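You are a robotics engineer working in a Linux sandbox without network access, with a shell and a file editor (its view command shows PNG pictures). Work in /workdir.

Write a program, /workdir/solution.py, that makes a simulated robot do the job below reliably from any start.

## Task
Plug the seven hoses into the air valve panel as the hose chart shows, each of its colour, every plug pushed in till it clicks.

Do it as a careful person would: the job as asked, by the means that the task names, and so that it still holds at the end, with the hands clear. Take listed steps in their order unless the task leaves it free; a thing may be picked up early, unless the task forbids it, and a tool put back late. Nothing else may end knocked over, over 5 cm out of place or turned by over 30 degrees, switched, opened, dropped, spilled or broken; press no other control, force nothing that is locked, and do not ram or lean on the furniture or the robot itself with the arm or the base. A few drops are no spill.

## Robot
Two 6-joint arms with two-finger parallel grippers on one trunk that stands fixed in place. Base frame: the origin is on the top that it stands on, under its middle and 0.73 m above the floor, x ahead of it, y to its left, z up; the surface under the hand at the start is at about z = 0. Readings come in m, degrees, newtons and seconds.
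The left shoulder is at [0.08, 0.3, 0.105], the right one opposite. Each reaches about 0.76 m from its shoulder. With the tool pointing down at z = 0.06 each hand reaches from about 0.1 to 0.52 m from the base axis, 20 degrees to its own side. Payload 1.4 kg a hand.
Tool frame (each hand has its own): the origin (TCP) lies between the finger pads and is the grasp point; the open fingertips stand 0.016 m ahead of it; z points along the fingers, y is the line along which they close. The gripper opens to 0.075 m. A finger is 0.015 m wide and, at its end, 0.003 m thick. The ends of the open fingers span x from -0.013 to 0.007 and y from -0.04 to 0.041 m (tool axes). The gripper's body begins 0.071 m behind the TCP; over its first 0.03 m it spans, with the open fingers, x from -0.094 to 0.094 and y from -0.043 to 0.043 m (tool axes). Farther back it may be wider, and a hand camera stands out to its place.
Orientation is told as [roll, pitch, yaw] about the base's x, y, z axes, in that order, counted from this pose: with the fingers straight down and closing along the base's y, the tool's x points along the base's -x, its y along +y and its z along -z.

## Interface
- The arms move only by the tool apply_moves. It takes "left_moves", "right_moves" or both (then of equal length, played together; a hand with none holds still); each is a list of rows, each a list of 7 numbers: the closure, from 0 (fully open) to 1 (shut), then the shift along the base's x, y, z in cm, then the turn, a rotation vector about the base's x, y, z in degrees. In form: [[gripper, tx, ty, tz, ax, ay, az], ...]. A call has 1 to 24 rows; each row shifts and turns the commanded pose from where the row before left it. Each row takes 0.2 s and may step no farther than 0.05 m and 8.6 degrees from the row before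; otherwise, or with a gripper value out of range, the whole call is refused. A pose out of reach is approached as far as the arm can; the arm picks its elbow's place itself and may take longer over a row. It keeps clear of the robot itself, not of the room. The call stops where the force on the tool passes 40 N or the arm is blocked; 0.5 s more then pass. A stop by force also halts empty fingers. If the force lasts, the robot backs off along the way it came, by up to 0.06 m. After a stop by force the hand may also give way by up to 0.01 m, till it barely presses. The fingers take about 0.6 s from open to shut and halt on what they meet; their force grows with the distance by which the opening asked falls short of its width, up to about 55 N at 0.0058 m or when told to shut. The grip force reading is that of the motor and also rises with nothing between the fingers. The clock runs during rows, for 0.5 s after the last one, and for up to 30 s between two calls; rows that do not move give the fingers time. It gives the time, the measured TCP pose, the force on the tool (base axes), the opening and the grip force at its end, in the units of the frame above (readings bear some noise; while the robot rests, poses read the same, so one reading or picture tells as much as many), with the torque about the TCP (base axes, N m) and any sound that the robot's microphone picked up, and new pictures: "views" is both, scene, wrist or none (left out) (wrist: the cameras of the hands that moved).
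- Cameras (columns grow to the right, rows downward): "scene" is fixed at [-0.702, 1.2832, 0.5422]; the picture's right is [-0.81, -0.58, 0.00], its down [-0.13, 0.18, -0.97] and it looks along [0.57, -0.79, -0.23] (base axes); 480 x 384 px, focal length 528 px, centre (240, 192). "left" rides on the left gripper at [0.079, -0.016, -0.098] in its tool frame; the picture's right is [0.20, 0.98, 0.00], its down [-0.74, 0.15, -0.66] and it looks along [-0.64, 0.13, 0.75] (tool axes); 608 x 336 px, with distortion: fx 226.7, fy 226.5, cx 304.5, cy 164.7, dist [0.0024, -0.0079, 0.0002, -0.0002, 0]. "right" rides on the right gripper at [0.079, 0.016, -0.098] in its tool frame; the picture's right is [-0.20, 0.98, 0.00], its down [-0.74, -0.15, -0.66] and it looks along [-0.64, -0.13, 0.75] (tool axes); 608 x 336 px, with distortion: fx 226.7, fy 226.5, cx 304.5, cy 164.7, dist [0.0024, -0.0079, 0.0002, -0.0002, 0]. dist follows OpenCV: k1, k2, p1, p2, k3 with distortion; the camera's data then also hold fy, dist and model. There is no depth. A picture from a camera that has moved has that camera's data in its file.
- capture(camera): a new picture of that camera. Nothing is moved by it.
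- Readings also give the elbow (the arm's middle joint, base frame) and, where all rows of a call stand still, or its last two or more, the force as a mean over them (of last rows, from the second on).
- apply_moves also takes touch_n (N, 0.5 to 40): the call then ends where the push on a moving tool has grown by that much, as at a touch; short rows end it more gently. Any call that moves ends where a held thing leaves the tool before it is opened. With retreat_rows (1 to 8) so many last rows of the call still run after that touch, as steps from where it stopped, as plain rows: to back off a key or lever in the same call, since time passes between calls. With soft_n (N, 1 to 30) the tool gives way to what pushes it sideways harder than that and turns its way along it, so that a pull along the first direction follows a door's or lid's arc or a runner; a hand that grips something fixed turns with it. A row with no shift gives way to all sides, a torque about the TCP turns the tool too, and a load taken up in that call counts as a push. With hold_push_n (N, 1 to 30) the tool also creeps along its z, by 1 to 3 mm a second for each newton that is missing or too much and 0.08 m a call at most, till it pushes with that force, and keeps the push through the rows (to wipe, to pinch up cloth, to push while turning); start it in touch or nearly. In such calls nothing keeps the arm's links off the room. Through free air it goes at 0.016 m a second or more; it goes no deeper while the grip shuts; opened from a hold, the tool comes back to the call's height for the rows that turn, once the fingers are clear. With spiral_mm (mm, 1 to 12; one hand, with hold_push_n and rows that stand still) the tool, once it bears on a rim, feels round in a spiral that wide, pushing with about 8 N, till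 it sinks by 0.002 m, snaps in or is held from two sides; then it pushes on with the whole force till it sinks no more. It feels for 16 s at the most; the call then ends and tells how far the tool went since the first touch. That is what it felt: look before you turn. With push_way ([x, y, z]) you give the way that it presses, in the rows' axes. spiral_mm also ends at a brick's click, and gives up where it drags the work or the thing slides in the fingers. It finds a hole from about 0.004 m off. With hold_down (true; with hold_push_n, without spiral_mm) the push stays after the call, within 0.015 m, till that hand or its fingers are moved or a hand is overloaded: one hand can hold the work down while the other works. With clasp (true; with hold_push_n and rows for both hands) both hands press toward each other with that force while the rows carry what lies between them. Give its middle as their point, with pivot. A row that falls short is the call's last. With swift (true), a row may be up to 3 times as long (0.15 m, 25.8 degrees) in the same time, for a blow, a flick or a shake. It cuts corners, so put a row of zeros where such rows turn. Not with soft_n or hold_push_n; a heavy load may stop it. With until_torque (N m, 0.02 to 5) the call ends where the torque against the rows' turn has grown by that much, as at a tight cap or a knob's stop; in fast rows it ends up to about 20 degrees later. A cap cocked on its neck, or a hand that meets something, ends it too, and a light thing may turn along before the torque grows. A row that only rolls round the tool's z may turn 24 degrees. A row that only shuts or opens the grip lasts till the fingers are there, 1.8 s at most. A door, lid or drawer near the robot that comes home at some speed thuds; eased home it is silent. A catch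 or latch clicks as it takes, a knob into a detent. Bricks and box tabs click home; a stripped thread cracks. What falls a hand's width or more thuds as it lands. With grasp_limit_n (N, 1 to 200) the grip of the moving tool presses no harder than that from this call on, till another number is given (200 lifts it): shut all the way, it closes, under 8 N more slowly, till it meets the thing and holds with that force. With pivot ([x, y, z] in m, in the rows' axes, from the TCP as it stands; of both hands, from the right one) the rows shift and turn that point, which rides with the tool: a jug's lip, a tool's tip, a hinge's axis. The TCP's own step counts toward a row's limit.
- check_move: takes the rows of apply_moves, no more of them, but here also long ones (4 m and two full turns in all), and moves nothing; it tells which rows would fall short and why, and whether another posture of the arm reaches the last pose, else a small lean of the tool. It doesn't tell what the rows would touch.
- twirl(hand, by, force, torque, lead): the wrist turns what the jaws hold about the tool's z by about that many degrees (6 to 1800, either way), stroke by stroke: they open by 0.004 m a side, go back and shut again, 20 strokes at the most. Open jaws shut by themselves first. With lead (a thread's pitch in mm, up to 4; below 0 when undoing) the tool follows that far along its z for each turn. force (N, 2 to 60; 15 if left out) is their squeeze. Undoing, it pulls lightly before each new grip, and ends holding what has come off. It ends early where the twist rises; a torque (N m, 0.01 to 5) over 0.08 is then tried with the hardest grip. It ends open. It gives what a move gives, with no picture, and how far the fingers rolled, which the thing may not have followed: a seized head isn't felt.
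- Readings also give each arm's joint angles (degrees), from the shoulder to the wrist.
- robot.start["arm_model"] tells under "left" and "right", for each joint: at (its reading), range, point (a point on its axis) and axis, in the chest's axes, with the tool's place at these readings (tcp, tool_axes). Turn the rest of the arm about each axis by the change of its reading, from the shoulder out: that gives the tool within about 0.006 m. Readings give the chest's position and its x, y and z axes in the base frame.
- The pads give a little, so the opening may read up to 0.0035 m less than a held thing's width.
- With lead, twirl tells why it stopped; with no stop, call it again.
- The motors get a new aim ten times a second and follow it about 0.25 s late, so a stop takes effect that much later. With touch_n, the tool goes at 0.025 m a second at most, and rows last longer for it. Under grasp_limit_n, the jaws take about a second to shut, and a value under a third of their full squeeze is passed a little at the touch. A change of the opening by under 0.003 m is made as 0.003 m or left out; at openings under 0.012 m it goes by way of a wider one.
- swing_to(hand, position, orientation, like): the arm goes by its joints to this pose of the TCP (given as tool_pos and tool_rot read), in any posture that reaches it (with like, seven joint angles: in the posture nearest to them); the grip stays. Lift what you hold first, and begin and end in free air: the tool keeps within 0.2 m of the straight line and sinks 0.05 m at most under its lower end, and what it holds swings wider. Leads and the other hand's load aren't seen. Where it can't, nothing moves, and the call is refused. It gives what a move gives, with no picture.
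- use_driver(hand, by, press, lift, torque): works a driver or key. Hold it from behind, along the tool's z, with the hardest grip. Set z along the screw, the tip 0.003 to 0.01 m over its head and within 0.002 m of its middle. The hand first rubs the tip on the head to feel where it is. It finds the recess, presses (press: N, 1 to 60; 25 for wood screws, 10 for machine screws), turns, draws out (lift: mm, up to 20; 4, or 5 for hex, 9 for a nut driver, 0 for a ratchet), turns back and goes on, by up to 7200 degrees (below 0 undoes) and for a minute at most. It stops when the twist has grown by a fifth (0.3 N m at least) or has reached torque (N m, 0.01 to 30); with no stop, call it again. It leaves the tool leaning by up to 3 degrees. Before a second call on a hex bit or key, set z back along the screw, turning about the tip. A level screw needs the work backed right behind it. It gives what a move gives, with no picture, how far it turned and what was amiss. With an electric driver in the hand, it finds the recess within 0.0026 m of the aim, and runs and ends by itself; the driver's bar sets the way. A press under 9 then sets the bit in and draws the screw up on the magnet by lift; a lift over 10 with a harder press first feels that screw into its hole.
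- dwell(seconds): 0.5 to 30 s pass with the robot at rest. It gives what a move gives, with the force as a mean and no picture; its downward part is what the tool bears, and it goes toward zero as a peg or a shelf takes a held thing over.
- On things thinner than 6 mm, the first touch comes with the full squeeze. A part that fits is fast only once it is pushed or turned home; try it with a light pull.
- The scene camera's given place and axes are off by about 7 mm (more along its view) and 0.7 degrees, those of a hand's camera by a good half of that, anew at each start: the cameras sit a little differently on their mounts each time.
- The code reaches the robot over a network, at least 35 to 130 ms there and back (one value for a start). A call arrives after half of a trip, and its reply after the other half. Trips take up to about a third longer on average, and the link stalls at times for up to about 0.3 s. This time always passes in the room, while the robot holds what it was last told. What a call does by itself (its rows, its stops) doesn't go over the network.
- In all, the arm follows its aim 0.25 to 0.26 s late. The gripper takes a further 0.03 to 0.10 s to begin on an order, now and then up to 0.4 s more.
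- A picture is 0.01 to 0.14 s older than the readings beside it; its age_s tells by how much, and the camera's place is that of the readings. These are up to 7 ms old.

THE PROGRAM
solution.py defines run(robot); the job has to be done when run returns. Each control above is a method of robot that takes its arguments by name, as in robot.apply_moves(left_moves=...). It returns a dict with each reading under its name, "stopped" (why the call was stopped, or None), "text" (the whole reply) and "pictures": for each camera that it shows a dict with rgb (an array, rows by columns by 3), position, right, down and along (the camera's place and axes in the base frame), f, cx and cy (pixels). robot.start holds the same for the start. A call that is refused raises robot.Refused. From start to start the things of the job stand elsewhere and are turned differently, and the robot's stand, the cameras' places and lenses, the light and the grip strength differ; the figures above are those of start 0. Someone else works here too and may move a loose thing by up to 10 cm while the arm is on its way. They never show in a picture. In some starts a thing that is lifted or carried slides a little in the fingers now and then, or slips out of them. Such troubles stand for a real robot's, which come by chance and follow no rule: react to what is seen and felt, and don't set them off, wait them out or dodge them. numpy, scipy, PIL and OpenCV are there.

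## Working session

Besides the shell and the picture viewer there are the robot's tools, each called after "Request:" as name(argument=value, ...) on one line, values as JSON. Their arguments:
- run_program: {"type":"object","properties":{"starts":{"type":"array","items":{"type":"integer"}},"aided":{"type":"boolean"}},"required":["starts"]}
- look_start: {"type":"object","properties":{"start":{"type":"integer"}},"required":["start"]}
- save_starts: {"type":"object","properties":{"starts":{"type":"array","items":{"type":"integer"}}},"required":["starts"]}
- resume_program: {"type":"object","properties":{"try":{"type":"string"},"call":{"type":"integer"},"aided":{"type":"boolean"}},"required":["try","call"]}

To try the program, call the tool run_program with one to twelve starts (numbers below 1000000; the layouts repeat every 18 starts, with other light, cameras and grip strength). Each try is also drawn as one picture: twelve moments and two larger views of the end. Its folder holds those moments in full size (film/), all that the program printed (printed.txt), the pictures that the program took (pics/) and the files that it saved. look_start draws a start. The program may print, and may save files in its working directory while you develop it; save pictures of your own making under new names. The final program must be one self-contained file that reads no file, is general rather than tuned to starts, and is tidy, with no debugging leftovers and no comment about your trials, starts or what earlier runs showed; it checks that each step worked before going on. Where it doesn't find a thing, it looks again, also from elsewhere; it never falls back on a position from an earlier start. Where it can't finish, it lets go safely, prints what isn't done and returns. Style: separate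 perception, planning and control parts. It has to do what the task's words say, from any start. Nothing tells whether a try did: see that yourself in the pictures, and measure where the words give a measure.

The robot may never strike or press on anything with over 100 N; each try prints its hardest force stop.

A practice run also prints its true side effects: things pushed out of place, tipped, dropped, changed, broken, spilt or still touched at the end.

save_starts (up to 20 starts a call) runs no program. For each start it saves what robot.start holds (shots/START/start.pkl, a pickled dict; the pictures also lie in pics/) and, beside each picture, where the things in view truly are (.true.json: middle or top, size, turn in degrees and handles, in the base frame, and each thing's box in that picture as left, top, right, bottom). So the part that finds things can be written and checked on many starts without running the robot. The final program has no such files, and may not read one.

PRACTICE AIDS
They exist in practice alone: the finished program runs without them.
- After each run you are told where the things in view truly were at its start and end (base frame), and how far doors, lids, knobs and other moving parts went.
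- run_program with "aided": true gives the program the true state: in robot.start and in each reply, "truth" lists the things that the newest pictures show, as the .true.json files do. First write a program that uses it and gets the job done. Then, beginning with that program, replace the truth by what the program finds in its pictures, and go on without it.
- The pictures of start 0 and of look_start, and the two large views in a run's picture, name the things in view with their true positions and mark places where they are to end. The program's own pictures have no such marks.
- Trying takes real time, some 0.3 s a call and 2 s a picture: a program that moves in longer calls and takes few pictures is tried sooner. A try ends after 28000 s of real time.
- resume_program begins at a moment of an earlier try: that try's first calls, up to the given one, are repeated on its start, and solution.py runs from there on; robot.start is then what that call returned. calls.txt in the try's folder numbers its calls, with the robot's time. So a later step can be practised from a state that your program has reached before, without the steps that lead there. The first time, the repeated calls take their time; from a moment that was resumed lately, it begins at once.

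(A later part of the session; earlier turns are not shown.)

```bash
cd /workdir; cat src/e_world.py
```

```text
# ======================================================================================
# Planning: what stands where
# ======================================================================================

@functools.cache
def hand_model(side, opening):
    """The hand as boxes in the tool frame, points on them, and the room that each point needs."""
    x0, thickness, z0, z1 = FINGER_STEPS.T
    finger = np.c_[x0, 0 * x0 + 0.0075, 0 * x0 + opening / 2, thickness + opening / 2, z0, z1]

    def mirrored(boxes):
        return boxes[:, [0, 1, 3, 2, 4, 5]] * [1, 1, -1, -1, 1, 1]

    boxes = np.vstack([finger, mirrored(finger), HAND_BOXES if side == "left" else mirrored(HAND_BOXES)])
    points = np.vstack([grid(*[np.linspace(low, high, 2 + int((high - low) / 0.016)) for low, high in box.reshape(3, 2)])
                        for box in boxes])
    points = points[(box_distance(points, boxes).min(1) > -1e-6) & (points[:, 2] > -0.135)]
    return boxes, points, 0.06 * (FINGERTIP - points[:, 2])


@functools.cache
def solids(filled):
    """All that a hand can knock against on the panel, as boxes in the panel's frame."""
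    collars = [(x - 0.008, x + 0.008, y - 0.008, y + 0.008, 0, COLLAR_TOP) for x, y in SOCKETS.values()]
    return np.vstack([panel_boxes(filled), collars, np.r_[PLATE, 0, PLATE_TOP]])


def misfit(a, b):
    """How unlike the two ends of an untouched hose these plugs lie."""
    gap = b.pose.p - a.pose.p
    return (abs(np.linalg.norm(gap) - PLUG_SPACING) / 0.03 + np.linalg.norm(a.axis - b.axis)
            + abs(gap @ (a.axis + b.axis)) / 0.1)


def pair_up(plugs):
    """The pairs among plugs of one colour that lie like the two ends of one hose."""
    def best(rest):
        if len(rest) < 2:
            return 0.0, []
        options = [best(rest[1:])]
        for other in rest[1:]:
            if misfit(rest[0], other) < 2:
                cost, pairs = best([plug for plug in rest[1:] if plug is not other])
                options.append((cost + misfit(rest[0], other) - 2, pairs + [(rest[0], other)]))
        return min(options, key=lambda option: option[0])

    return best(list(plugs)[:10])[1]


class World:
    """The panel with its seated plugs and the ways that their hoses curl, the chart and the loose plugs."""

    def __init__(self, calibration):
        self.calibration = calibration
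        self.dot, self.seated, self.curls, self.plugs = None, {}, {}, []

    def mouth(self, socket):
        return self.calibration.panel.apply(np.r_[SOCKETS[socket], COLLAR_TOP])

    def outlet(self, socket):
        """Where the hose leaves a plug that is seated in this socket."""
        return self.mouth(socket) + UP * (BODY_HALF - CONE_END)

    def seat(self, socket):
        return plug_pose(self.mouth(socket) + UP * BODY_HALF, -UP)

    def note(self, plug):
        """Enters a loose plug in place of what was known there; returns whether it is new."""
        twins = [other for other in self.loose(plug.colour) if np.linalg.norm(other.pose.p - plug.pose.p) < 0.015]
        self.forget(*twins)
        self.plugs.append(plug)
        return not twins

    def forget(self, *plugs):
        self.plugs = [plug for plug in self.plugs if plug not in plugs]

    def loose(self, colour):
        return [plug for plug in self.plugs if plug.colour == colour]

    def pairs(self):
        return [pair for colour in COLOURS for pair in pair_up(self.loose(colour))]

    def partner(self, plug):
        return next((b if a is plug else a for a, b in self.pairs() if plug in (a, b)), None)

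    def curl(self, plug):
        """The direction in which this plug's hose bends by itself, or None."""
        partner = self.partner(plug)
        return plug.curl if partner is None else unit(partner.pose.p - plug.pose.p)

    def unbegun(self, colour):
        """How many hoses of this colour are in no socket."""
        return sum(hose.colour == colour and not self.ends(hose) for hose in CHART)

    def rested(self, plug):
        """The plug set on the table or the plate, if it was seen to be in it or just over it."""
        rings = BODY_RINGS + CONE_RINGS + STEM_RINGS
        points = self.calibration.panel.local(plug.pose.apply([UP * z for _, z in rings]))
        floor = PLATE_TOP * (box_distance(points, np.r_[PLATE, -1, 1][None])[:, 0] < -0.002)
        gap = (points[:, 2] - floor - np.array(rings)[:, 0] * math.sqrt(1 - min(1.0, plug.axis[2] ** 2))).min()
        return Plug(plug.colour, plug.pose.shifted(-gap * UP * (gap < 0.003)), plug.score)

    def ends(self, hose):
        return [socket for socket, other in self.seated.items() if other == hose]

    def slack(self, anchor, point, way):
        """How much hose is left over if it runs from its socket to a point that it leaves in this direction."""
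        chord = self.outlet(anchor) - point
        bends = np.arccos(np.clip([-unit(chord)[2], unit(chord) @ way], -1, 1))
        return HOSE_LENGTHS[self.seated[anchor].colour] - np.linalg.norm(chord) - 0.016 * (bends - np.sin(bends)).sum()

    def held_slack(self, anchor, tool, held, outlet):
        """The same for a hose that leaves the fingers on this side of the tool's x."""
        rear = held.apply(UP * CONE_END)
        gate = np.array([max(rear[0], 0.012) if outlet > 0 else min(rear[0], -0.008 - 0.7 * (PAD - rear)[2]),
                         0.0, rear[2] - 0.8 * (PAD - rear)[2]])
        return self.slack(anchor, tool.apply(gate), outlet * tool.R[:, 0]) - 1.3 * np.linalg.norm(gate - rear)

    def chart_gap(self, points):
        """Distance from the chart's stand; without its dot, from wherever it may be."""
        x, y, z = self.calibration.panel.local(points).T
        front, beside = PLATE[1] + 0.005, np.abs(y + 0.01) - 0.34
        if self.dot is not None:
            front = np.maximum(front, self.dot[0] - CHART_FOOT - 0.13 * np.abs(y - self.dot[1]))
            beside = np.maximum(y - self.dot[1] - CHART_LEFT, self.dot[1] - CHART_RIGHT - y)
        ahead = (front - x) * math.cos(CHART_LEAN) + z * math.sin(CHART_LEAN)
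        return np.max([ahead, beside, z - CHART_TOP], axis=0)

    def gaps(self, points):
        """Each point's distance from the nearest hard thing."""
        posts = np.linalg.norm(points[:, None, :2] - POSTS[:, :2], axis=2) - POSTS[:, 2]
        gaps = np.min([points[:, 2], self.chart_gap(points), np.maximum(posts, points[:, 2:] - POSTS[:, 3]).min(1)], 0)
        local = self.calibration.panel.local(points)
        near = (local[:, 2] < 0.11) & (np.abs(local[:, :2]) < (0.18, 0.22)).all(1)
        gaps[near] = np.minimum(gaps[near], box_distance(local[near], solids(tuple(self.seated))).min(1, initial=1.0))
        return gaps

    def clearance(self, side, tool, opening):
        _, points, room = hand_model(side, opening)
        return (self.gaps(tool.apply(points)) - room).min()

    def headroom(self, side, tool, opening):
        """How far the hand can sink before it meets the table or the panel."""
        points, boxes = self.calibration.panel.local(tool.apply(hand_model(side, opening)[1])), solids(tuple(self.seated))
        over = ((points[:, None, :2] > boxes[:, [0, 2]]) & (points[:, None, :2] < boxes[:, [1, 3]])).all(2)
        return (points[:, 2] - (over * boxes[:, 5]).max(1)).min()

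    def soft_things(self, without=None):
        """Points on the hoses and loose plugs, each with what it costs to touch it."""
        things = [(np.zeros((0, 3)), 0.0)]
        for hose in CHART:
            if len(self.ends(hose)) == 2:
                a, b = map(self.outlet, self.ends(hose))
                things.append((hose_curve(a, UP, b, UP, HOSE_LENGTHS[hose.colour]), 0.1))
        for a, b in self.pairs():
            if without not in (a, b):
                things.append((hose_curve(a.rear, -a.axis, b.rear, -b.axis, HOSE_LENGTHS[a.colour]), 0.5))
        things += [(plug.pose.apply(np.outer(np.linspace(CONE_END, STEM_END, 6), UP)), 1.0)
                   for plug in self.plugs if plug is not without]
        return things

    def hanging_hose(self, anchor, plug=None):
        """The same for a hose with one plug seated; without the other one, wherever it may hang."""
        if plug is not None:
            return [] if plug.hose is None else [(plug.hose, 1.2)]
        start, length = self.outlet(anchor), HOSE_LENGTHS[self.seated[anchor].colour]
        return [(hose_curve(start, UP, start + HANGING_SPAN * heading(angle) - 0.02 * UP, UP, length),
                 0.25 if length < SHORT_HOSE else 0.05) for angle in np.arange(6) * math.pi / 3]


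class SoftThings:
    """Tells how badly a hand would brush against things that give way."""

    def __init__(self, things):
        self.points = np.vstack([points for points, _ in things])
        self.weights = np.concatenate([np.full(len(points), weight) for points, weight in things])

    def cost(self, side, tool, opening, margin=0.01):
        local = tool.local(self.points)
        near = (np.abs(local - [0, 0, -0.08]) < np.add((0.1, 0.065, 0.1), margin)).all(1)
        gaps = box_distance(local[near], hand_model(side, opening)[0]).min(1, initial=1.0)
        return float(np.clip(1 - gaps / margin, 0, 1) @ self.weights[near])


class PlugSearch:
    """The search within a radius for a plug in any posture that is not among the known ones.

    With an anchor it has to be the free plug of the hose in that socket. places tells where to look next.
    """

    def __init__(self, world, colour, middle, radius, likely, anchor):
        self.world, self.colour, self.anchor, self.area = world, colour, anchor, (middle, radius)
        self.likely, self.views, self.plug, self.sure = likely * (1, 1, 0), [], None, False
        self.places = self.likely + grid((-0.05, 0, 0.05), (-0.05, 0, 0.05), [0.015])

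    def is_new(self, points):
        new = np.ones(len(points), bool)
        for plug in self.world.loose(self.colour) if self.world.unbegun(self.colour) else []:
            new &= np.linalg.norm((points - plug.pose.p)[:, :2], axis=1) > 0.022
        for socket in self.world.seated:
            new &= np.linalg.norm(points - self.world.seat(socket).p, axis=1) > 0.018
        return new

    def allowed(self, points):
        middle, radius = self.area
        return ((self.world.gaps(points) > 0.003) & (np.linalg.norm((points - middle)[:, :2], axis=1) < radius)
                & self.is_new(points))

    def lies_in_a_pair(self, plug):
        """Whether a view shows the plug beside another one, as the two of an untouched hose lie."""
        def distance(points):
            return np.linalg.norm((points - plug.pose.p)[..., :2], axis=-1)

        return any(distance(one.pose.p) < 0.025 and misfit(one, other) < 1 for view in self.views for one, other in
                   itertools.permutations(find_lying_plugs(view, self.colour, lambda points: distance(points) < 0.08), 2))

    def likelihood(self, plug):
        """How likely this is the wanted plug; zero or less if it is not to be taken for it."""
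        if not self.is_new(plug.pose.p[None])[0]:
            return 0.0
        if self.anchor is None:
            return plug.score
        if self.world.unbegun(self.colour) and self.lies_in_a_pair(plug):
            return 0.0
        ties = np.mean([joined(view, self.colour, self.world.seat(self.anchor).p, plug.pose.p) for view in self.views])
        return plug.score + 0.3 * ties - 15 * max(0.0, -self.world.slack(self.anchor, plug.rear, -plug.axis))

    def best(self, views, least):
        found = [(self.likelihood(plug), plug) for plug in find_plugs(views, self.colour, self.allowed, *self.area)]
        likelihood, plug = max(found, key=lambda option: option[0], default=(0.0, None))
        return self.world.rested(plug) if likelihood > least else None

    def add(self, view):
        self.views.append(view)
        if len(self.views) > 1:
            self.plug = self.best(self.views, 0.3) or (self.best(self.views[-2:], 0.75) if self.views[2:] else None)
        if self.plug is not None:
            self.places = self.plug.pose.apply(np.outer((-0.012, 0.0, 0.012), UP))
            if self.anchor is not None:
                self.plug.hose = trace_hose(self.views, self.colour, hose_curve(
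                    self.world.outlet(self.anchor), UP, self.plug.rear, -self.plug.axis, HOSE_LENGTHS[self.colour]))
            shares = [plug_share(view, self.colour, self.plug.pose) or 0.0 for view in self.views]
            self.sure = sum(share > 0.5 for share in shares) >= 3 or self.plug.score > 0.88
            return
        middle, radius = self.area
        hints = plug_hints(self.views, self.colour, self.allowed, middle, radius)
        around = [middle * (1, 1, 0) + share * radius * heading(angle) + UP * z
                  for share, angle, z in grid((0.25, 0.5, 0.8), np.arange(12) * math.pi / 6, (0.01, 0.045))]
        self.places = hints[np.argsort(np.linalg.norm(hints - self.likely, axis=1))[:12]] if len(hints) else np.array(around)
```

```bash
cd /workdir; sed -n '/^class Calibration/,$p' src/c_track.py; cat dev/t31.py; cat dev/att.py
```

```text
class Calibration:
    """Kalman filter for where the panel, the tools and the hand cameras truly are.

    Its state: the panel's x, y and yaw, and for each arm the joints' offsets, their sag under
    gravity, the camera's place on its mount, a shift of the whole arm, and a rest that fades as
    the arm moves on.
    """

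    SPREADS = np.r_[[0.03] * 6, [0.002] * 6, [0.003] * 3, [0.006] * 3, [0.003] * 3, [0.0004] * 3, [0.0025] * 6]
    OFFSET, SAG, MOUNT = slice(0, 6), slice(6, 12), slice(12, 18)
    SHIFT, DRIFT, SLACK = slice(18, 21), slice(21, 24), slice(24, 30)

    def __init__(self, kinematics, mounts):
        self.kinematics, self.mounts = kinematics, mounts
        self.state = np.zeros(3 + 2 * len(self.SPREADS))
        self.covariance = np.diag(np.r_[np.zeros(3), self.SPREADS, self.SPREADS] ** 2)
        self.last_q = {}
        for side, arm in kinematics.items():
            # In the middle of its reach an arm reads its position well, whatever its joints' offsets.
            middle = Pose(arm.base * [1, 1, 0] + [0.33, 0, 0.11], np.diag([-1.0, 1.0, -1.0]))
            _, at, axes = arm.chain(arm.inverse(middle))
            mix = np.eye(len(self.state))
            mix[self._span(side), self._span(side)][self.SHIFT, self.OFFSET] = -np.cross(axes, middle.p - at).T
            self.covariance = mix @ self.covariance @ mix.T

    def _span(self, side):
        first = 3 + SIDES.index(side) * len(self.SPREADS)
        return slice(first, first + len(self.SPREADS))

    @property
    def panel(self):
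        return Pose(np.r_[self.state[:2], 0.0], turn(UP * self.state[2]))

    def mount(self, side):
        return self.mounts[side].moved(self.state[self._span(side)][self.MOUNT])

    def _joint_error(self, side, q):
        x = self.state[self._span(side)]
        return np.degrees(x[self.OFFSET] + x[self.SLACK] + x[self.SAG] * self.kinematics[side].gravity_torques(q))

    def _shift(self, side):
        x = self.state[self._span(side)]
        return x[self.SHIFT] + x[self.DRIFT]

    def tool(self, side, q):
        """The tool's true pose at these joint readings."""
        return self.kinematics[side].forward(q + self._joint_error(side, q)).shifted(self._shift(side))

    def joints(self, side, tool):
        """The joint readings at which the tool truly has this pose, or None."""
        q = self.kinematics[side].inverse(tool.shifted(-self._shift(side)))
        return None if q is None else q - self._joint_error(side, q - self._joint_error(side, q))

    def margin(self, side, tool):
        """Degrees that the joints keep from their limits at this pose; quick and rough."""
        q = self.kinematics[side].inverse(tool.shifted(-self._shift(side)))
        offsets = np.degrees(self.state[self._span(side)][self.OFFSET])
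        return -90.0 if q is None else self.kinematics[side].margin(q - offsets)

    def camera(self, side, q):
        return self.tool(side, q) @ self.mount(side)

    def arm_moved(self, side, q):
        travel = np.abs(q - self.last_q.get(side, q)).max()
        self.last_q[side] = q
        rest = np.arange(self.DRIFT.start, self.SLACK.stop)
        index, keep = self._span(side).start + rest, math.exp(-travel / 30)
        self.state[index] *= keep
        self.covariance[index] *= keep
        self.covariance[:, index] *= keep
        self.covariance[index, index] += (1 - keep ** 2) * self.SPREADS[rest] ** 2

    def strained(self, side):
        """A copy that allows for this arm being bent by a push."""
        other = copy.copy(self)
        other.state, other.covariance = self.state.copy(), self.covariance.copy()
        slack = self._span(side).start + np.arange(self.SLACK.start, self.SLACK.stop)
        other.covariance[slack, slack] += 0.008 ** 2
        return other

    def place_panel(self, place):
        """Starts the panel's estimate anew."""
        self.state[:3] = place
        self.covariance[:3], self.covariance[:, :3] = 0, 0
        self.covariance[:3, :3] = np.diag([0.025, 0.025, 0.05]) ** 2

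    def _update(self, jacobian, twist, information, floor):
        """Takes in a fitted twist; the fit had this filter's own spread as its prior."""
        spread = jacobian @ self.covariance @ jacobian.T
        evidence = (information + np.linalg.inv(spread)) @ twist
        soften = np.linalg.inv(np.eye(6) + information @ np.diag(np.repeat(floor, 3) ** 2))
        information, evidence = soften @ information, soften @ evidence
        gain = self.covariance @ jacobian.T @ np.linalg.inv(np.eye(6) + information @ spread)
        self.state += gain @ evidence
        self.covariance -= gain @ information @ jacobian @ self.covariance
        self.covariance = (self.covariance + self.covariance.T) / 2

    def see_fingers(self, side, view, opening):
        """Learns the camera's place on its mount from the open fingers."""
        jacobian = np.zeros((6, len(self.state)))
        jacobian[:, self._span(side)][:, self.MOUNT] = np.eye(6)
        spread = jacobian @ self.covariance @ jacobian.T
        outline, mount = finger_outline(side, opening), self.mount(side)
        image = 250 * np.log(view.grey + 150)
        starts = [np.zeros(6)] + [s * np.sqrt(np.diag(spread)) * (np.arange(6) == k)
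                                  for k in range(3) for s in (-1.5, 1.5)]
        fits = []
        for start in starts:
            twist, _, matched = fit_camera(view.at(mount.moved(start)), image, lambda _: outline, spread,
                                           (12, 8, 5, 3, 2), 6.0, 0)
            fits.append((matched.mean(), start + twist))
            if matched.mean() > 0.85:
                break
        share, twist = max(fits, key=lambda fit: fit[0])
        if share < 0.6:
            return False
        _, information, _ = fit_camera(view.at(mount.moved(twist)), image, lambda _: outline, spread, (2,), 6.0, 0)
        self._update(jacobian, twist, information, (1e-4, 1e-3))
        return True

    def see_panel(self, side, q, view, filled):
        """Learns from the panel's edges in a hand camera's picture; returns how many matched."""
        panel, tool, camera = self.panel, self.tool(side, q), self.camera(side, q)
        _, at, axes = self.kinematics[side].chain(q)
        by_joint = np.vstack([np.cross(axes, camera.p - at).T, axes.T])
        jacobian = np.zeros((6, len(self.state)))
        jacobian[:2, :2] = -np.eye(2)
        jacobian[:, 2] = -np.r_[np.cross(UP, camera.p - panel.p), UP]
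        jacobian[:, self._span(side)] = np.hstack([
            by_joint, by_joint * self.kinematics[side].gravity_torques(q), np.kron(np.eye(2), tool.R),
            np.eye(6)[:, :3], np.eye(6)[:, :3], by_joint])
        jacobian = np.kron(np.eye(2), panel.R.T) @ jacobian
        spread = jacobian @ self.covariance @ jacobian.T
        twist, information, matched = track_panel(view.at(panel.inverse() @ camera), spread, filled)
        if matched.sum() < 45 or matched.mean() < 0.45:
            return 0
        self._update(jacobian, twist, information, (1e-4, 4e-4))
        return int(matched.sum())
# planner on traced scans: t31.py COLOUR [every] [offset]
__name__='<run_path>'; exec(open('/workdir/dev/lib.py').read())
D=math.degrees
TR=pickle.load(open('/workdir/dev/traced.pkl','rb'))
def plan(name):
    w,anchor,plug=TR[name]; hose=w.seated[anchor]; cal=w.calibration; t=time.time()
    for p in w.plugs: p.curl=p.hose=None
    P=Planner(w,hose); cost,g=P.grasp([plug],None)
    head='%-14s a%2d span %3.0f z %2.0f tilt %2.0f apex %3.0f'%(name,anchor,1000*np.linalg.norm((plug.pose.p-w.mouth(anchor))[:2]),plug.pose.p[2]*1000,D(math.acos(-plug.axis[2])),plug.hose[:,2].max()*1000)
    if g is None: print(head,'NONE'); return
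    touch=SoftThings([(plug.hose,1.0)]).cost(g.side,g.tool,g.opening)
    gap=box_distance(g.tool.local(plug.hose[:-2]),hand_model(g.side,g.opening)[0]).min()
    q=cal.joints(g.side,g.tool); c2,sw=P.swivel(g.side,g.held,g.trail,q); c3,ins=P.insertion(g.side,g.held,g.trail,q); held=g.held; ws=''; ol=g.trail.outlet
    if c2<c3:
        tool,held,tip=sw.pose(w,g.held,1.0); q0=q; q=cal.joints(g.side,tool); c3,ins=P.insertion(g.side,held,g.trail,q)
        ws='| %s %.0f>%.0f'%('wall' if sw.spot.at_wall else 'table',D(sw.slope),D(sw.angle))
        ws+=' sl %.0f %.0f'%(1000*w.held_slack(anchor,*sw.pose(w,g.held,0)[:2],ol),1000*w.held_slack(anchor,tool,held,ol))
        ws+=' WIND' if P.winding_cost(g.side,q0,cal.joints(g.side,sw.pose(w,g.held,0)[0]),ol) else ''
    print(head,'| %4.1f'%cost,g.side[0],'phi %3.0f lean %2.0f'%(D(hold_angle(g.held)),D(math.acos(-g.tool.R[2,2]))),'o%.0f ol%+d touch %.1f gap %2.0f'%(g.opening*1000,ol,touch,gap*1000),ws,
          'NOINS' if ins is None else '| ins %d %.1f sl %.0f %s'%(ins.socket,c3,1000*w.held_slack(anchor,ins.tool(w,held),held,ol),'WIND' if P.winding_cost(g.side,q,cal.joints(g.side,ins.tool(w,held)),ol) else ''),'%.0fs'%(time.time()-t),flush=True)
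if sys.argv[0].endswith('t31.py'):
    names=[n for n in TR if n.startswith(sys.argv[1])]
    for n in names[int(sys.argv[3]) if sys.argv[3:] else 0::int(sys.argv[2]) if sys.argv[2:] else 1]: plan(n)
# one line per attempt: att.py RUNPREFIX [starts]
import re,sys,glob,math
runs=sorted(glob.glob('/workdir/runs/%s_start*'%sys.argv[1]),key=lambda r:int(r.split('start')[1]))
for r in runs:
    if sys.argv[2:] and r.split('start')[1] not in sys.argv[2:]: continue
    txt=open(r+'/dev.txt').read(); B=re.split(r'(?m)^(?=\[\d+\] plug_in ====)',txt)[1:]
    print('==',r.split('/')[-1],re.findall(r'END.*',txt))
    for b in B:
        h=re.match(r"\[(\d+)\] plug_in ==== \(Hose\(colour='(\w)\w+', sockets=\((\d+), (\d+)\)\), (\w+), (\d+)\) sim (\d+)",b)
        if not h: continue
        out='%4s t%4s %s%s-%s '%(h[1],h[7],h[2],h[3],h[4])
        tk=re.search(r'take (l|r)\w+ \w+ \[([^]]*)\] ax\[([^]]*)\].*phi (\S+).*lean (\S+) o (\d+) ol (\S+) cost (\S+) gap (\S+) side (\S+)',b)
        un=re.search(r'unplug (l|r)\w+ from (\d+).*phi (\S+).*lean (\S+)',b)
        if tk:
            ax=[float(x) for x in tk[3].split()]; p=[float(x) for x in tk[2].split()]
            out+='%s %s z%2.0f tilt%3.0f phi%4s lean%3s side%3s c%5s gap%3s'%('2' if tk[9]!='-1' else '1',tk[1],p[2],math.degrees(math.acos(max(-1,min(1,-ax[2]/10)))),tk[4],tk[5],tk[10],tk[8],tk[9])
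        elif un: out+='U %s from %s phi %s lean %s'%un.groups()
        for m in re.finditer(r'(?m)^\[\d+\] +(take -> .*phi (\S+)|stand_up (wall|table).*slope (\d+) end (\d+)|insert (\d+) \[|measure_held -> .*phi (\S+)|insert -> (\w+)|(UNCLEAR)|dip after)',b):
            if m[2]: out+=' |%s'%m[2]
            elif m[3]: out+=' %s%s>%s'%(m[3][0].upper(),m[4],m[5])
            elif m[6]: out+=' I'+m[6]
            elif m[7]: out+=' '+m[7]
            elif m[8]: out+=' '+('OK' if m[8]=='True' else 'replan')
            elif m[9]: out+=' ?'
            else: out+='.'
        t=re.search(r'TROUBLE (\w+) (.*)',b)
        if t: out+=' FAIL %s: %s'%(t[1],t[2][4:34])
        print(out)
```

```bash
cd /workdir; cat dev/lib.py | head -30; (timeout 500 python3 dev/t31.py blue 2 0 > /tmp/base_b0.txt &  timeout 500 python3 dev/t31.py blue 2 1 > /tmp/base_b1.txt; wait); cat /tmp/base_b0.txt /tmp/base_b1.txt | cut -c1-190
```

```text
import pickle,glob,sys,time,json
exec(''.join(open(f).read() for f in sorted(glob.glob('/workdir/src/[a-z]_*.py'))))
np.set_printoptions(suppress=True,precision=2,linewidth=170)
def rq(r,h): return np.delete(np.array(r[h+'_joint angles']),2)
def rpose(r,h): return Pose(np.array(r[h+'_tool_pos']),Rotation.from_euler('xyz',r[h+'_tool_rot'],degrees=True).as_matrix()@np.diag([-1.,1,-1]))
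import types
_m=types.ModuleType('<run_path>'); _m.__dict__.update(globals()); sys.modules['<run_path>']=_m
def loadck(p): return pickle.load(open('/workdir/runs/'+p,'rb'))
def calls(run): return {c[0]:c for c in pickle.load(open(f'/workdir/runs/{run}/calls.pkl','rb'))}
def zoom(view,centre,half,sc,marks=(),flip=True):
    "crop around a 3D point; marks = list of (points3d, bgr)"
    c=np.rint(view.project(centre)).astype(int); hw,hh=(half,half) if np.isscalar(half) else half
    M=np.array([[sc,0,-(c[0]-hw)*sc+(sc-1)/2],[0,sc,-(c[1]-hh)*sc+(sc-1)/2]],float)
    im=cv2.warpAffine(np.ascontiguousarray(view.rgb[...,::-1]),M,(int(2*hw*sc),int(2*hh*sc)),flags=cv2.INTER_CUBIC)
    for pts,col in marks:
        for p in view.project(np.atleast_2d(pts)):
            q=M@np.r_[p,1]; cv2.circle(im,(int(round(q[0])),int(round(q[1]))),1,col,-1)
    return im[::-1,::-1].copy() if flip else im
def plugpts(view,P):
    pts=plug_outline(view,P)[0]
    ring=np.array([heading(a) for a in np.arange(12)*np.pi/6])*STEM_RADIUS+UP*STEM_END
    return P.apply(np.vstack([pts,ring]))
def held_at(p,phi):
    a=np.array([math.cos(phi),0,math.sin(phi)]); y=np.array([0,1.,0]); return Pose(np.array(p,float),np.column_stack([np.cross(y,a),y,a]))
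def survey(s):
    st,o=pickle.load(open(glob.glob(f'/workdir/runs/0[12][019]_start{s}/survey.pkl')[0],'rb'))
    kin={h:Kinematics(h,st['arm_model'][h],st['chest position']) for h in SIDES}
    mounts={h:read_pose(st,h).inverse()@View(st['pictures'][h]).pose for h in SIDES}
    cal=Calibration(kin,mounts)
    for h in SIDES: assert cal.see_fingers(h,View(st['pictures'][h]),0.075)
blue_19_421    a 2 span  52 z 26 tilt  4 apex 160 |  4.7 r phi  40 lean 53 o44 ol-1 touch 0.0 gap 13 | table 78>90 sl 130 121 | ins 9 1.5 sl 148  3s
blue_19_617    a 6 span  45 z 24 tilt 32 apex 147 |  6.5 r phi 160 lean 48 o44 ol+1 touch 0.0 gap 23 | wall 25>80 sl 55 61 | ins 3 1.3 sl 109 WIND 2s
blue_21_1284   a 2 span  76 z 16 tilt 70 apex 126 |  8.4 r phi 170 lean 49 o30 ol+1 touch 0.0 gap 24 | wall 14>90 sl 81 107 | ins 9 1.3 sl 96  1s
blue_21_1604   a 4 span  51 z 11 tilt 72 apex 131 |  5.8 l phi 170 lean 21 o30 ol+1 touch 0.0 gap 24 | wall 25>80 sl 57 63 | ins 1 1.3 sl 110 WIND 1s
blue_21_2272   a 2 span 143 z  7 tilt 88 apex  94 |  6.5 r phi 180 lean  2 o30 ol+1 touch 0.0 gap 13 | wall 25>90 sl 94 107 WIND | ins 9 1.9 sl 96  1s
blue_21_2628   a 2 span  85 z  7 tilt 90 apex 101 | 12.0 r phi  20 lean 22 o30 ol-1 touch 2.6 gap  5 | table 65>80 sl 138 124 | ins 9 1.8 sl 146  1s
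blue_21_910    a 2 span  51 z 18 tilt 53 apex  97 |  4.6 r phi  20 lean 24 o44 ol-1 touch 0.3 gap  8 | table 65>90 sl 136 121 | ins 9 1.4 sl 148  3s
blue_22_1332   a 1 span 114 z 11 tilt 71 apex 108 |  7.2 r phi 170 lean 13 o30 ol+1 touch 0.1 gap  9 | wall 25>60 sl 81 83 WIND | ins 4 2.0 sl 101  1s
blue_22_1593   a 1 span  68 z  7 tilt 89 apex 104 | 11.1 r phi 180 lean 10 o30 ol+1 touch 1.7 gap  6 | wall 25>60 sl 84 83 WIND | ins 4 2.0 sl 101  1s
blue_22_1831   a 2 span  80 z 12 tilt 69 apex 104 |  6.2 r phi 160 lean  1 o30 ol+1 touch 0.0 gap 21 | wall 25>90 sl 86 107 | ins 9 1.3 sl 96  1s
blue_22_2301   a 4 span 141 z  8 tilt 80 apex  91 |  3.5 l phi  10 lean  0 o30 ol-1 touch 0.0 gap 13 | wall 25>90 sl 102 106 | ins 1 0.5 sl 111  1s
blue_22_749    a 2 span  47 z  7 tilt 93 apex 107 |  6.9 r phi 170 lean 42 o21 ol+1 touch 0.0 gap 11 | wall 14>90 sl 81 107 | ins 9 1.3 sl 96  1s
blue_23_1110   a 2 span  63 z 12 tilt 94 apex  89 |  7.0 r phi  30 lean 35 o30 ol-1 touch 0.0 gap 16 | table 78>70 sl 132 124 | ins 9 2.2 sl 108  2s
blue_23_487    a 2 span  53 z 24 tilt 33 apex 138 |  5.1 l phi  30 lean 34 o44 ol-1 touch 0.0 gap 15 | table 78>90 sl 130 121 | ins 9 1.9 sl 143 WIND 3s
blue_23_683    a 2 span  49 z  7 tilt 91 apex 104 |  5.8 l phi 160 lean 23 o30 ol+1 touch 0.1 gap  9 | wall 25>90 sl 86 107 | ins 9 2.3 sl 129  1s
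blue_23_862    a 4 span  68 z 26 tilt 34 apex 151 |  4.5 l phi 160 lean 42 o44 ol+1 touch 0.0 gap 12 | wall 25>80 sl 55 61 | ins 1 2.1 sl 40  1s
blue_23_982    a 2 span  47 z  7 tilt 93 apex 115 |  9.0 l phi 160 lean 37 o21 ol+1 touch 0.0 gap 19 | table 65>70 sl 143 123 | ins 9 2.0 sl 98  2s
blue_27_782    a 2 span  68 z 34 tilt 17 apex 165 |  4.8 l phi  30 lean 52 o44 ol-1 touch 0.0 gap 11 | table 78>90 sl 130 121 | ins 9 1.8 sl 151  2s
blue_29_1256   a 2 span  68 z 26 tilt  4 apex 149 |  4.7 r phi  40 lean 52 o44 ol-1 touch 0.0 gap 12 | table 78>90 sl 130 121 | ins 9 2.5 sl 109  3s
blue_29_1503   a 2 span  79 z  8 tilt 80 apex 121 |  4.0 r phi 160 lean 10 o30 ol+1 touch 0.0 gap 11 | wall 25>90 sl 86 107 | ins 9 1.5 sl 96  2s
blue_29_1716   a 4 span  51 z 25 tilt 26 apex 152 |  4.5 l phi  90 lean 26 o44 ol-1 touch 0.7 gap  5  | ins 1 0.7 sl 108  2s
blue_29_1872   a 2 span  63 z  7 tilt 90 apex 103 | 17.6 l phi  30 lean 31 o30 ol-1 touch 1.8 gap  6 | table 78>70 sl 100 91 | ins 9 2.2 sl 91  1s
blue_29_2058   a 2 span  72 z  8 tilt 82 apex 107 |  8.2 r phi 170 lean  2 o30 ol+1 touch 0.0 gap 12 | wall 25>80 sl 62 67 | ins 9 2.6 sl 134  1s
blue_29_2432   a 2 span  51 z  8 tilt 95 apex 101 | 10.5 r phi 150 lean 35 o30 ol+1 touch 2.5 gap -2 | table 78>80 sl 100 91 | ins 9 1.8 sl 101  2s
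blue_31_1058   a 4 span  57 z  7 tilt 88 apex 114 |  5.6 l phi 170 lean 21 o21 ol+1 touch 0.0 gap 21 | wall 25>80 sl 57 63 | ins 1 1.6 sl 49  1s
blue_31_1263   a 3 span  81 z 10 tilt 89 apex 109 |  3.4 r phi 160 lean 21 o30 ol+1 touch 0.0 gap 29 | table 65>70 sl 108 89 | ins 6 2.2 sl 41  1s
blue_31_770    a 4 span  77 z 23 tilt 33 apex 145 |  7.3 l phi 150 lean 34 o44 ol+1 touch 0.0 gap 11 | wall 40>80 sl 63 61 | ins 1 1.9 sl 46  2s
blue_33_1128   a 6 span  72 z 26 tilt  3 apex 155 |  3.7 l phi  40 lean 49 o30 ol-1 touch 0.0 gap 10 | table 78>80 sl 100 93 | ins 3 0.1 sl 105  3s
blue_33_836    a 1 span  74 z 34 tilt  9 apex 163 |  3.6 l phi  40 lean 52 o44 ol-1 touch 0.0 gap 10 | table 78>80 sl 130 122 | ins 4 0.6 sl 76  2s
blue_36_716    a 1 span  46 z 35 tilt  7 apex 166 |  3.5 l phi  40 lean 51 o44 ol-1 touch 0.0 gap 10 | table 78>80 sl 130 122 | ins 4 0.6 sl 75  2s
blue_38_1176   a 3 span  64 z 22 tilt 41 apex 136 |  4.8 l phi 160 lean 33 o44 ol+1 touch 0.0 gap 20 | wall 25>70 sl 87 90 | ins 6 0.6 sl 102  2s
blue_38_982    a 1 span  59 z 21 tilt 45 apex 121 |  4.5 l phi 160 lean 35 o44 ol+1 touch 0.0 gap 32 | wall 25>80 sl 66 69 | ins 4 0.2 sl 111  2s
blue_46_882    a 4 span  55 z 17 tilt 60 apex 126 |  3.7 r phi  10 lean 22 o30 ol-1 touch 0.0 gap 13 | wall 25>80 sl 90 97 | ins 1 0.0 sl 105  2s
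blue_52_696    a 2 span  85 z 16 tilt 63 apex 135 |  6.9 l phi 170 lean 20 o30 ol+1 touch 0.7 gap  6 | wall 25>80 sl 94 100 | ins 9 1.8 sl 132  2s
blue_52_875    a 6 span  72 z 95 tilt 115 apex 148 |  6.2 l phi 170 lean 40 o44 ol+1 touch 0.8 gap  6 | wall 25>80 sl 61 61 | ins 3 1.6 sl 105  1s
blue_19_514    a 1 span  54 z 21 tilt 45 apex 126 |  3.8 l phi 170 lean 39 o44 ol+1 touch 0.0 gap 44 | wall 25>80 sl 69 69 | ins 4 0.2 sl 111  2s
blue_19_797    a 6 span  76 z  8 tilt 83 apex 114 |  5.7 l phi 160 lean 23 o30 ol+1 touch 0.0 gap 21 | table 65>90 sl 108 92 | ins 3 0.9 sl 70  1s
blue_21_1515   a 4 span  41 z 22 tilt 38 apex 147 |  6.5 l phi 160 lean 44 o44 ol+1 touch 0.0 gap 15 | wall 25>80 sl 55 61 | ins 1 1.3 sl 109 WIND 1s
blue_21_1955   a 3 span  67 z 17 tilt 76 apex  90 |  6.4 l phi  40 lean 28 o30 ol-1 touch 0.0 gap 11 | table 78>70 sl 132 124 | ins 6 0.9 sl 69  1s
blue_21_2473   a 2 span  70 z  7 tilt 89 apex 107 |  6.1 l phi  10 lean 13 o30 ol-1 touch 0.1 gap  9 | table 65>90 sl 139 122 | ins 9 1.9 sl 146  1s
blue_21_853    a 2 span  85 z 22 tilt 62 apex 123 NONE
blue_22_1186   a 1 span  94 z  7 tilt 91 apex 117 |  6.6 l phi  40 lean 41 o30 ol-1 touch 0.3 gap  7 | table 78>80 sl 99 91 | ins 4 0.2 sl 110  1s
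blue_22_1429   a 1 span 129 z  8 tilt 82 apex  86 |  3.8 l phi 170 lean 10 o30 ol+1 touch 0.0 gap 26 | wall 25>80 sl 93 105 | ins 4 0.2 sl 112  1s
blue_22_1693   a 6 span 116 z 16 tilt 59 apex 112 |  2.7 l phi   0 lean 37 o44 ol-1 touch 0.0 gap 22 | wall 25>70 sl 94 105 | ins 3 0.1 sl 98  2s
blue_22_2123   a 2 span  74 z 10 tilt 75 apex 128 |  5.9 l phi 170 lean 11 o30 ol+1 touch 0.2 gap  8 | wall 14>70 sl 55 63 | ins 9 2.2 sl 154  2s
blue_22_468    a 2 span  81 z 20 tilt 47 apex 140 |  5.0 r phi 170 lean 42 o44 ol+1 touch 0.0 gap 31 | wall 14>90 sl 85 106 | ins 9 1.4 sl 95  2s
blue_22_844    a 2 span 104 z  7 tilt 89 apex 134 |  4.2 r phi 170 lean  9 o30 ol+1 touch 0.0 gap 12 | wall 14>90 sl 81 107 | ins 9 1.3 sl 96  1s
blue_23_1231   a 2 span  78 z 18 tilt 52 apex 104 |  4.9 r phi  70 lean 55 o44 ol-1 touch 0.0 gap 10  | ins 9 2.2 sl 105  3s
blue_23_602    a 2 span  55 z  7 tilt 91 apex  84 |  5.1 r phi 160 lean 21 o30 ol+1 touch 0.0 gap 12 | wall 14>70 sl 85 105 | ins 9 2.2 sl 146  2s
blue_23_772    a 2 span  47 z  7 tilt 90 apex 101 |  8.7 l phi 170 lean 51 o21 ol+1 touch 0.0 gap 31 | wall 25>90 sl 90 107 | ins 9 2.3 sl 129  2s
blue_23_940    a 3 span  59 z 25 tilt 20 apex 152 |  3.6 l phi  30 lean 41 o44 ol-1 touch 0.0 gap 14 | table 78>80 sl 130 122 | ins 6 0.7 sl 75  3s
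blue_27_1137   a 6 span  52 z 28 tilt 65 apex 112 |  3.6 r phi   0 lean 27 o44 ol-1 touch 0.0 gap 22 | wall 14>90 sl 97 99 | ins 3 0.5 sl 109  2s
blue_27_939    a 1 span  43 z 18 tilt 52 apex 130 |  6.4 r phi 150 lean 34 o44 ol+1 touch 0.0 gap 14 | wall 25>70 sl 82 90 | ins 4 0.4 sl 95  2s
blue_29_1410   a 2 span  80 z 17 tilt 56 apex 110 |  5.7 l phi 170 lean 30 o44 ol+1 touch 0.0 gap 45 | wall 25>70 sl 94 94 WIND | ins 9 2.3 sl 154  2s
blue_29_1599   a 2 span 103 z 12 tilt 70 apex 122 |  6.2 r phi 170 lean 22 o30 ol+1 touch 0.0 gap 29 | wall 25>90 sl 90 107 | ins 9 1.5 sl 96  1s
blue_29_1823   a 6 span  46 z 14 tilt 65 apex 104 |  6.1 r phi -10 lean 60 o30 ol-1 touch 0.0 gap 26 | wall 25>80 sl 103 108 | ins 3 0.0 sl 107  1s
blue_29_1951   a 2 span  60 z  8 tilt 98 apex 108 |  9.8 r phi 170 lean 21 o30 ol+1 touch 0.6 gap  7 | wall 25>80 sl 62 67 | ins 9 2.6 sl 134  1s
blue_29_2131   a 2 span  56 z 14 tilt 91 apex 123 NONE
blue_29_2828   a 2 span  36 z 23 tilt 37 apex 135 |  6.8 r phi  30 lean 37 o30 ol-1 touch 0.0 gap 11 | table 78>80 sl 130 122 | ins 9 1.9 sl 143  2s
blue_31_1150   a 6 span  50 z 17 tilt 56 apex 129 |  6.6 l phi 170 lean 36 o30 ol+1 touch 0.0 gap 16 | wall 25>90 sl 62 67 | ins 3 1.0 sl 68  1s
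blue_31_663    a 2 span  87 z 33 tilt 20 apex 166 |  5.3 l phi  40 lean 46 o44 ol-1 touch 0.3 gap  7 | table 78>80 sl 132 125 | ins 9 2.4 sl 114  2s
blue_33_1018   a 1 span  55 z  8 tilt 84 apex  88 |  3.2 l phi 160 lean 17 o30 ol+1 touch 0.0 gap 10 | wall 25>80 sl 63 72 | ins 4 0.2 sl 112  1s
blue_33_706    a 2 span  83 z 23 tilt 59 apex  97 |  8.6 r phi  20 lean 21 o30 ol-1 touch 0.0 gap 25 | table 65>70 sl 136 122 | ins 9 2.2 sl 127  1s
blue_36_603    a 2 span  96 z 26 tilt 16 apex 154 |  4.2 r phi  40 lean 39 o44 ol-1 touch 0.0 gap 12 | table 78>90 sl 130 121 | ins 9 1.4 sl 148  2s
blue_36_845    a 6 span  52 z 25 tilt 25 apex 153 |  3.8 r phi  20 lean 49 o44 ol-1 touch 0.0 gap 22 | wall 25>90 sl 93 99 | ins 3 0.5 sl 109  1s
blue_38_852    a 2 span  73 z 16 tilt 60 apex 131 |  5.6 r phi 160 lean 29 o44 ol+1 touch 0.0 gap 38 | wall 25>90 sl 90 106 | ins 9 1.4 sl 95  2s
blue_46_806    a 2 span  71 z 26 tilt  8 apex 156 |  6.2 r phi  40 lean 53 o44 ol-1 touch 0.6 gap  7 | table 78>80 sl 132 125 | ins 9 2.2 sl 114  2s
blue_46_971    a 6 span  54 z 25 tilt 28 apex 151 |  5.9 r phi  10 lean 57 o44 ol-1 touch 0.8 gap  6 | wall 25>90 sl 90 90 | ins 3 0.5 sl 109  1s
blue_52_774    a 4 span  63 z 26 tilt 13 apex 152 |  4.0 l phi  30 lean 55 o44 ol-1 touch 0.0 gap 12 | wall 25>80 sl 85 108 | ins 1 0.3 sl 106  2s
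```

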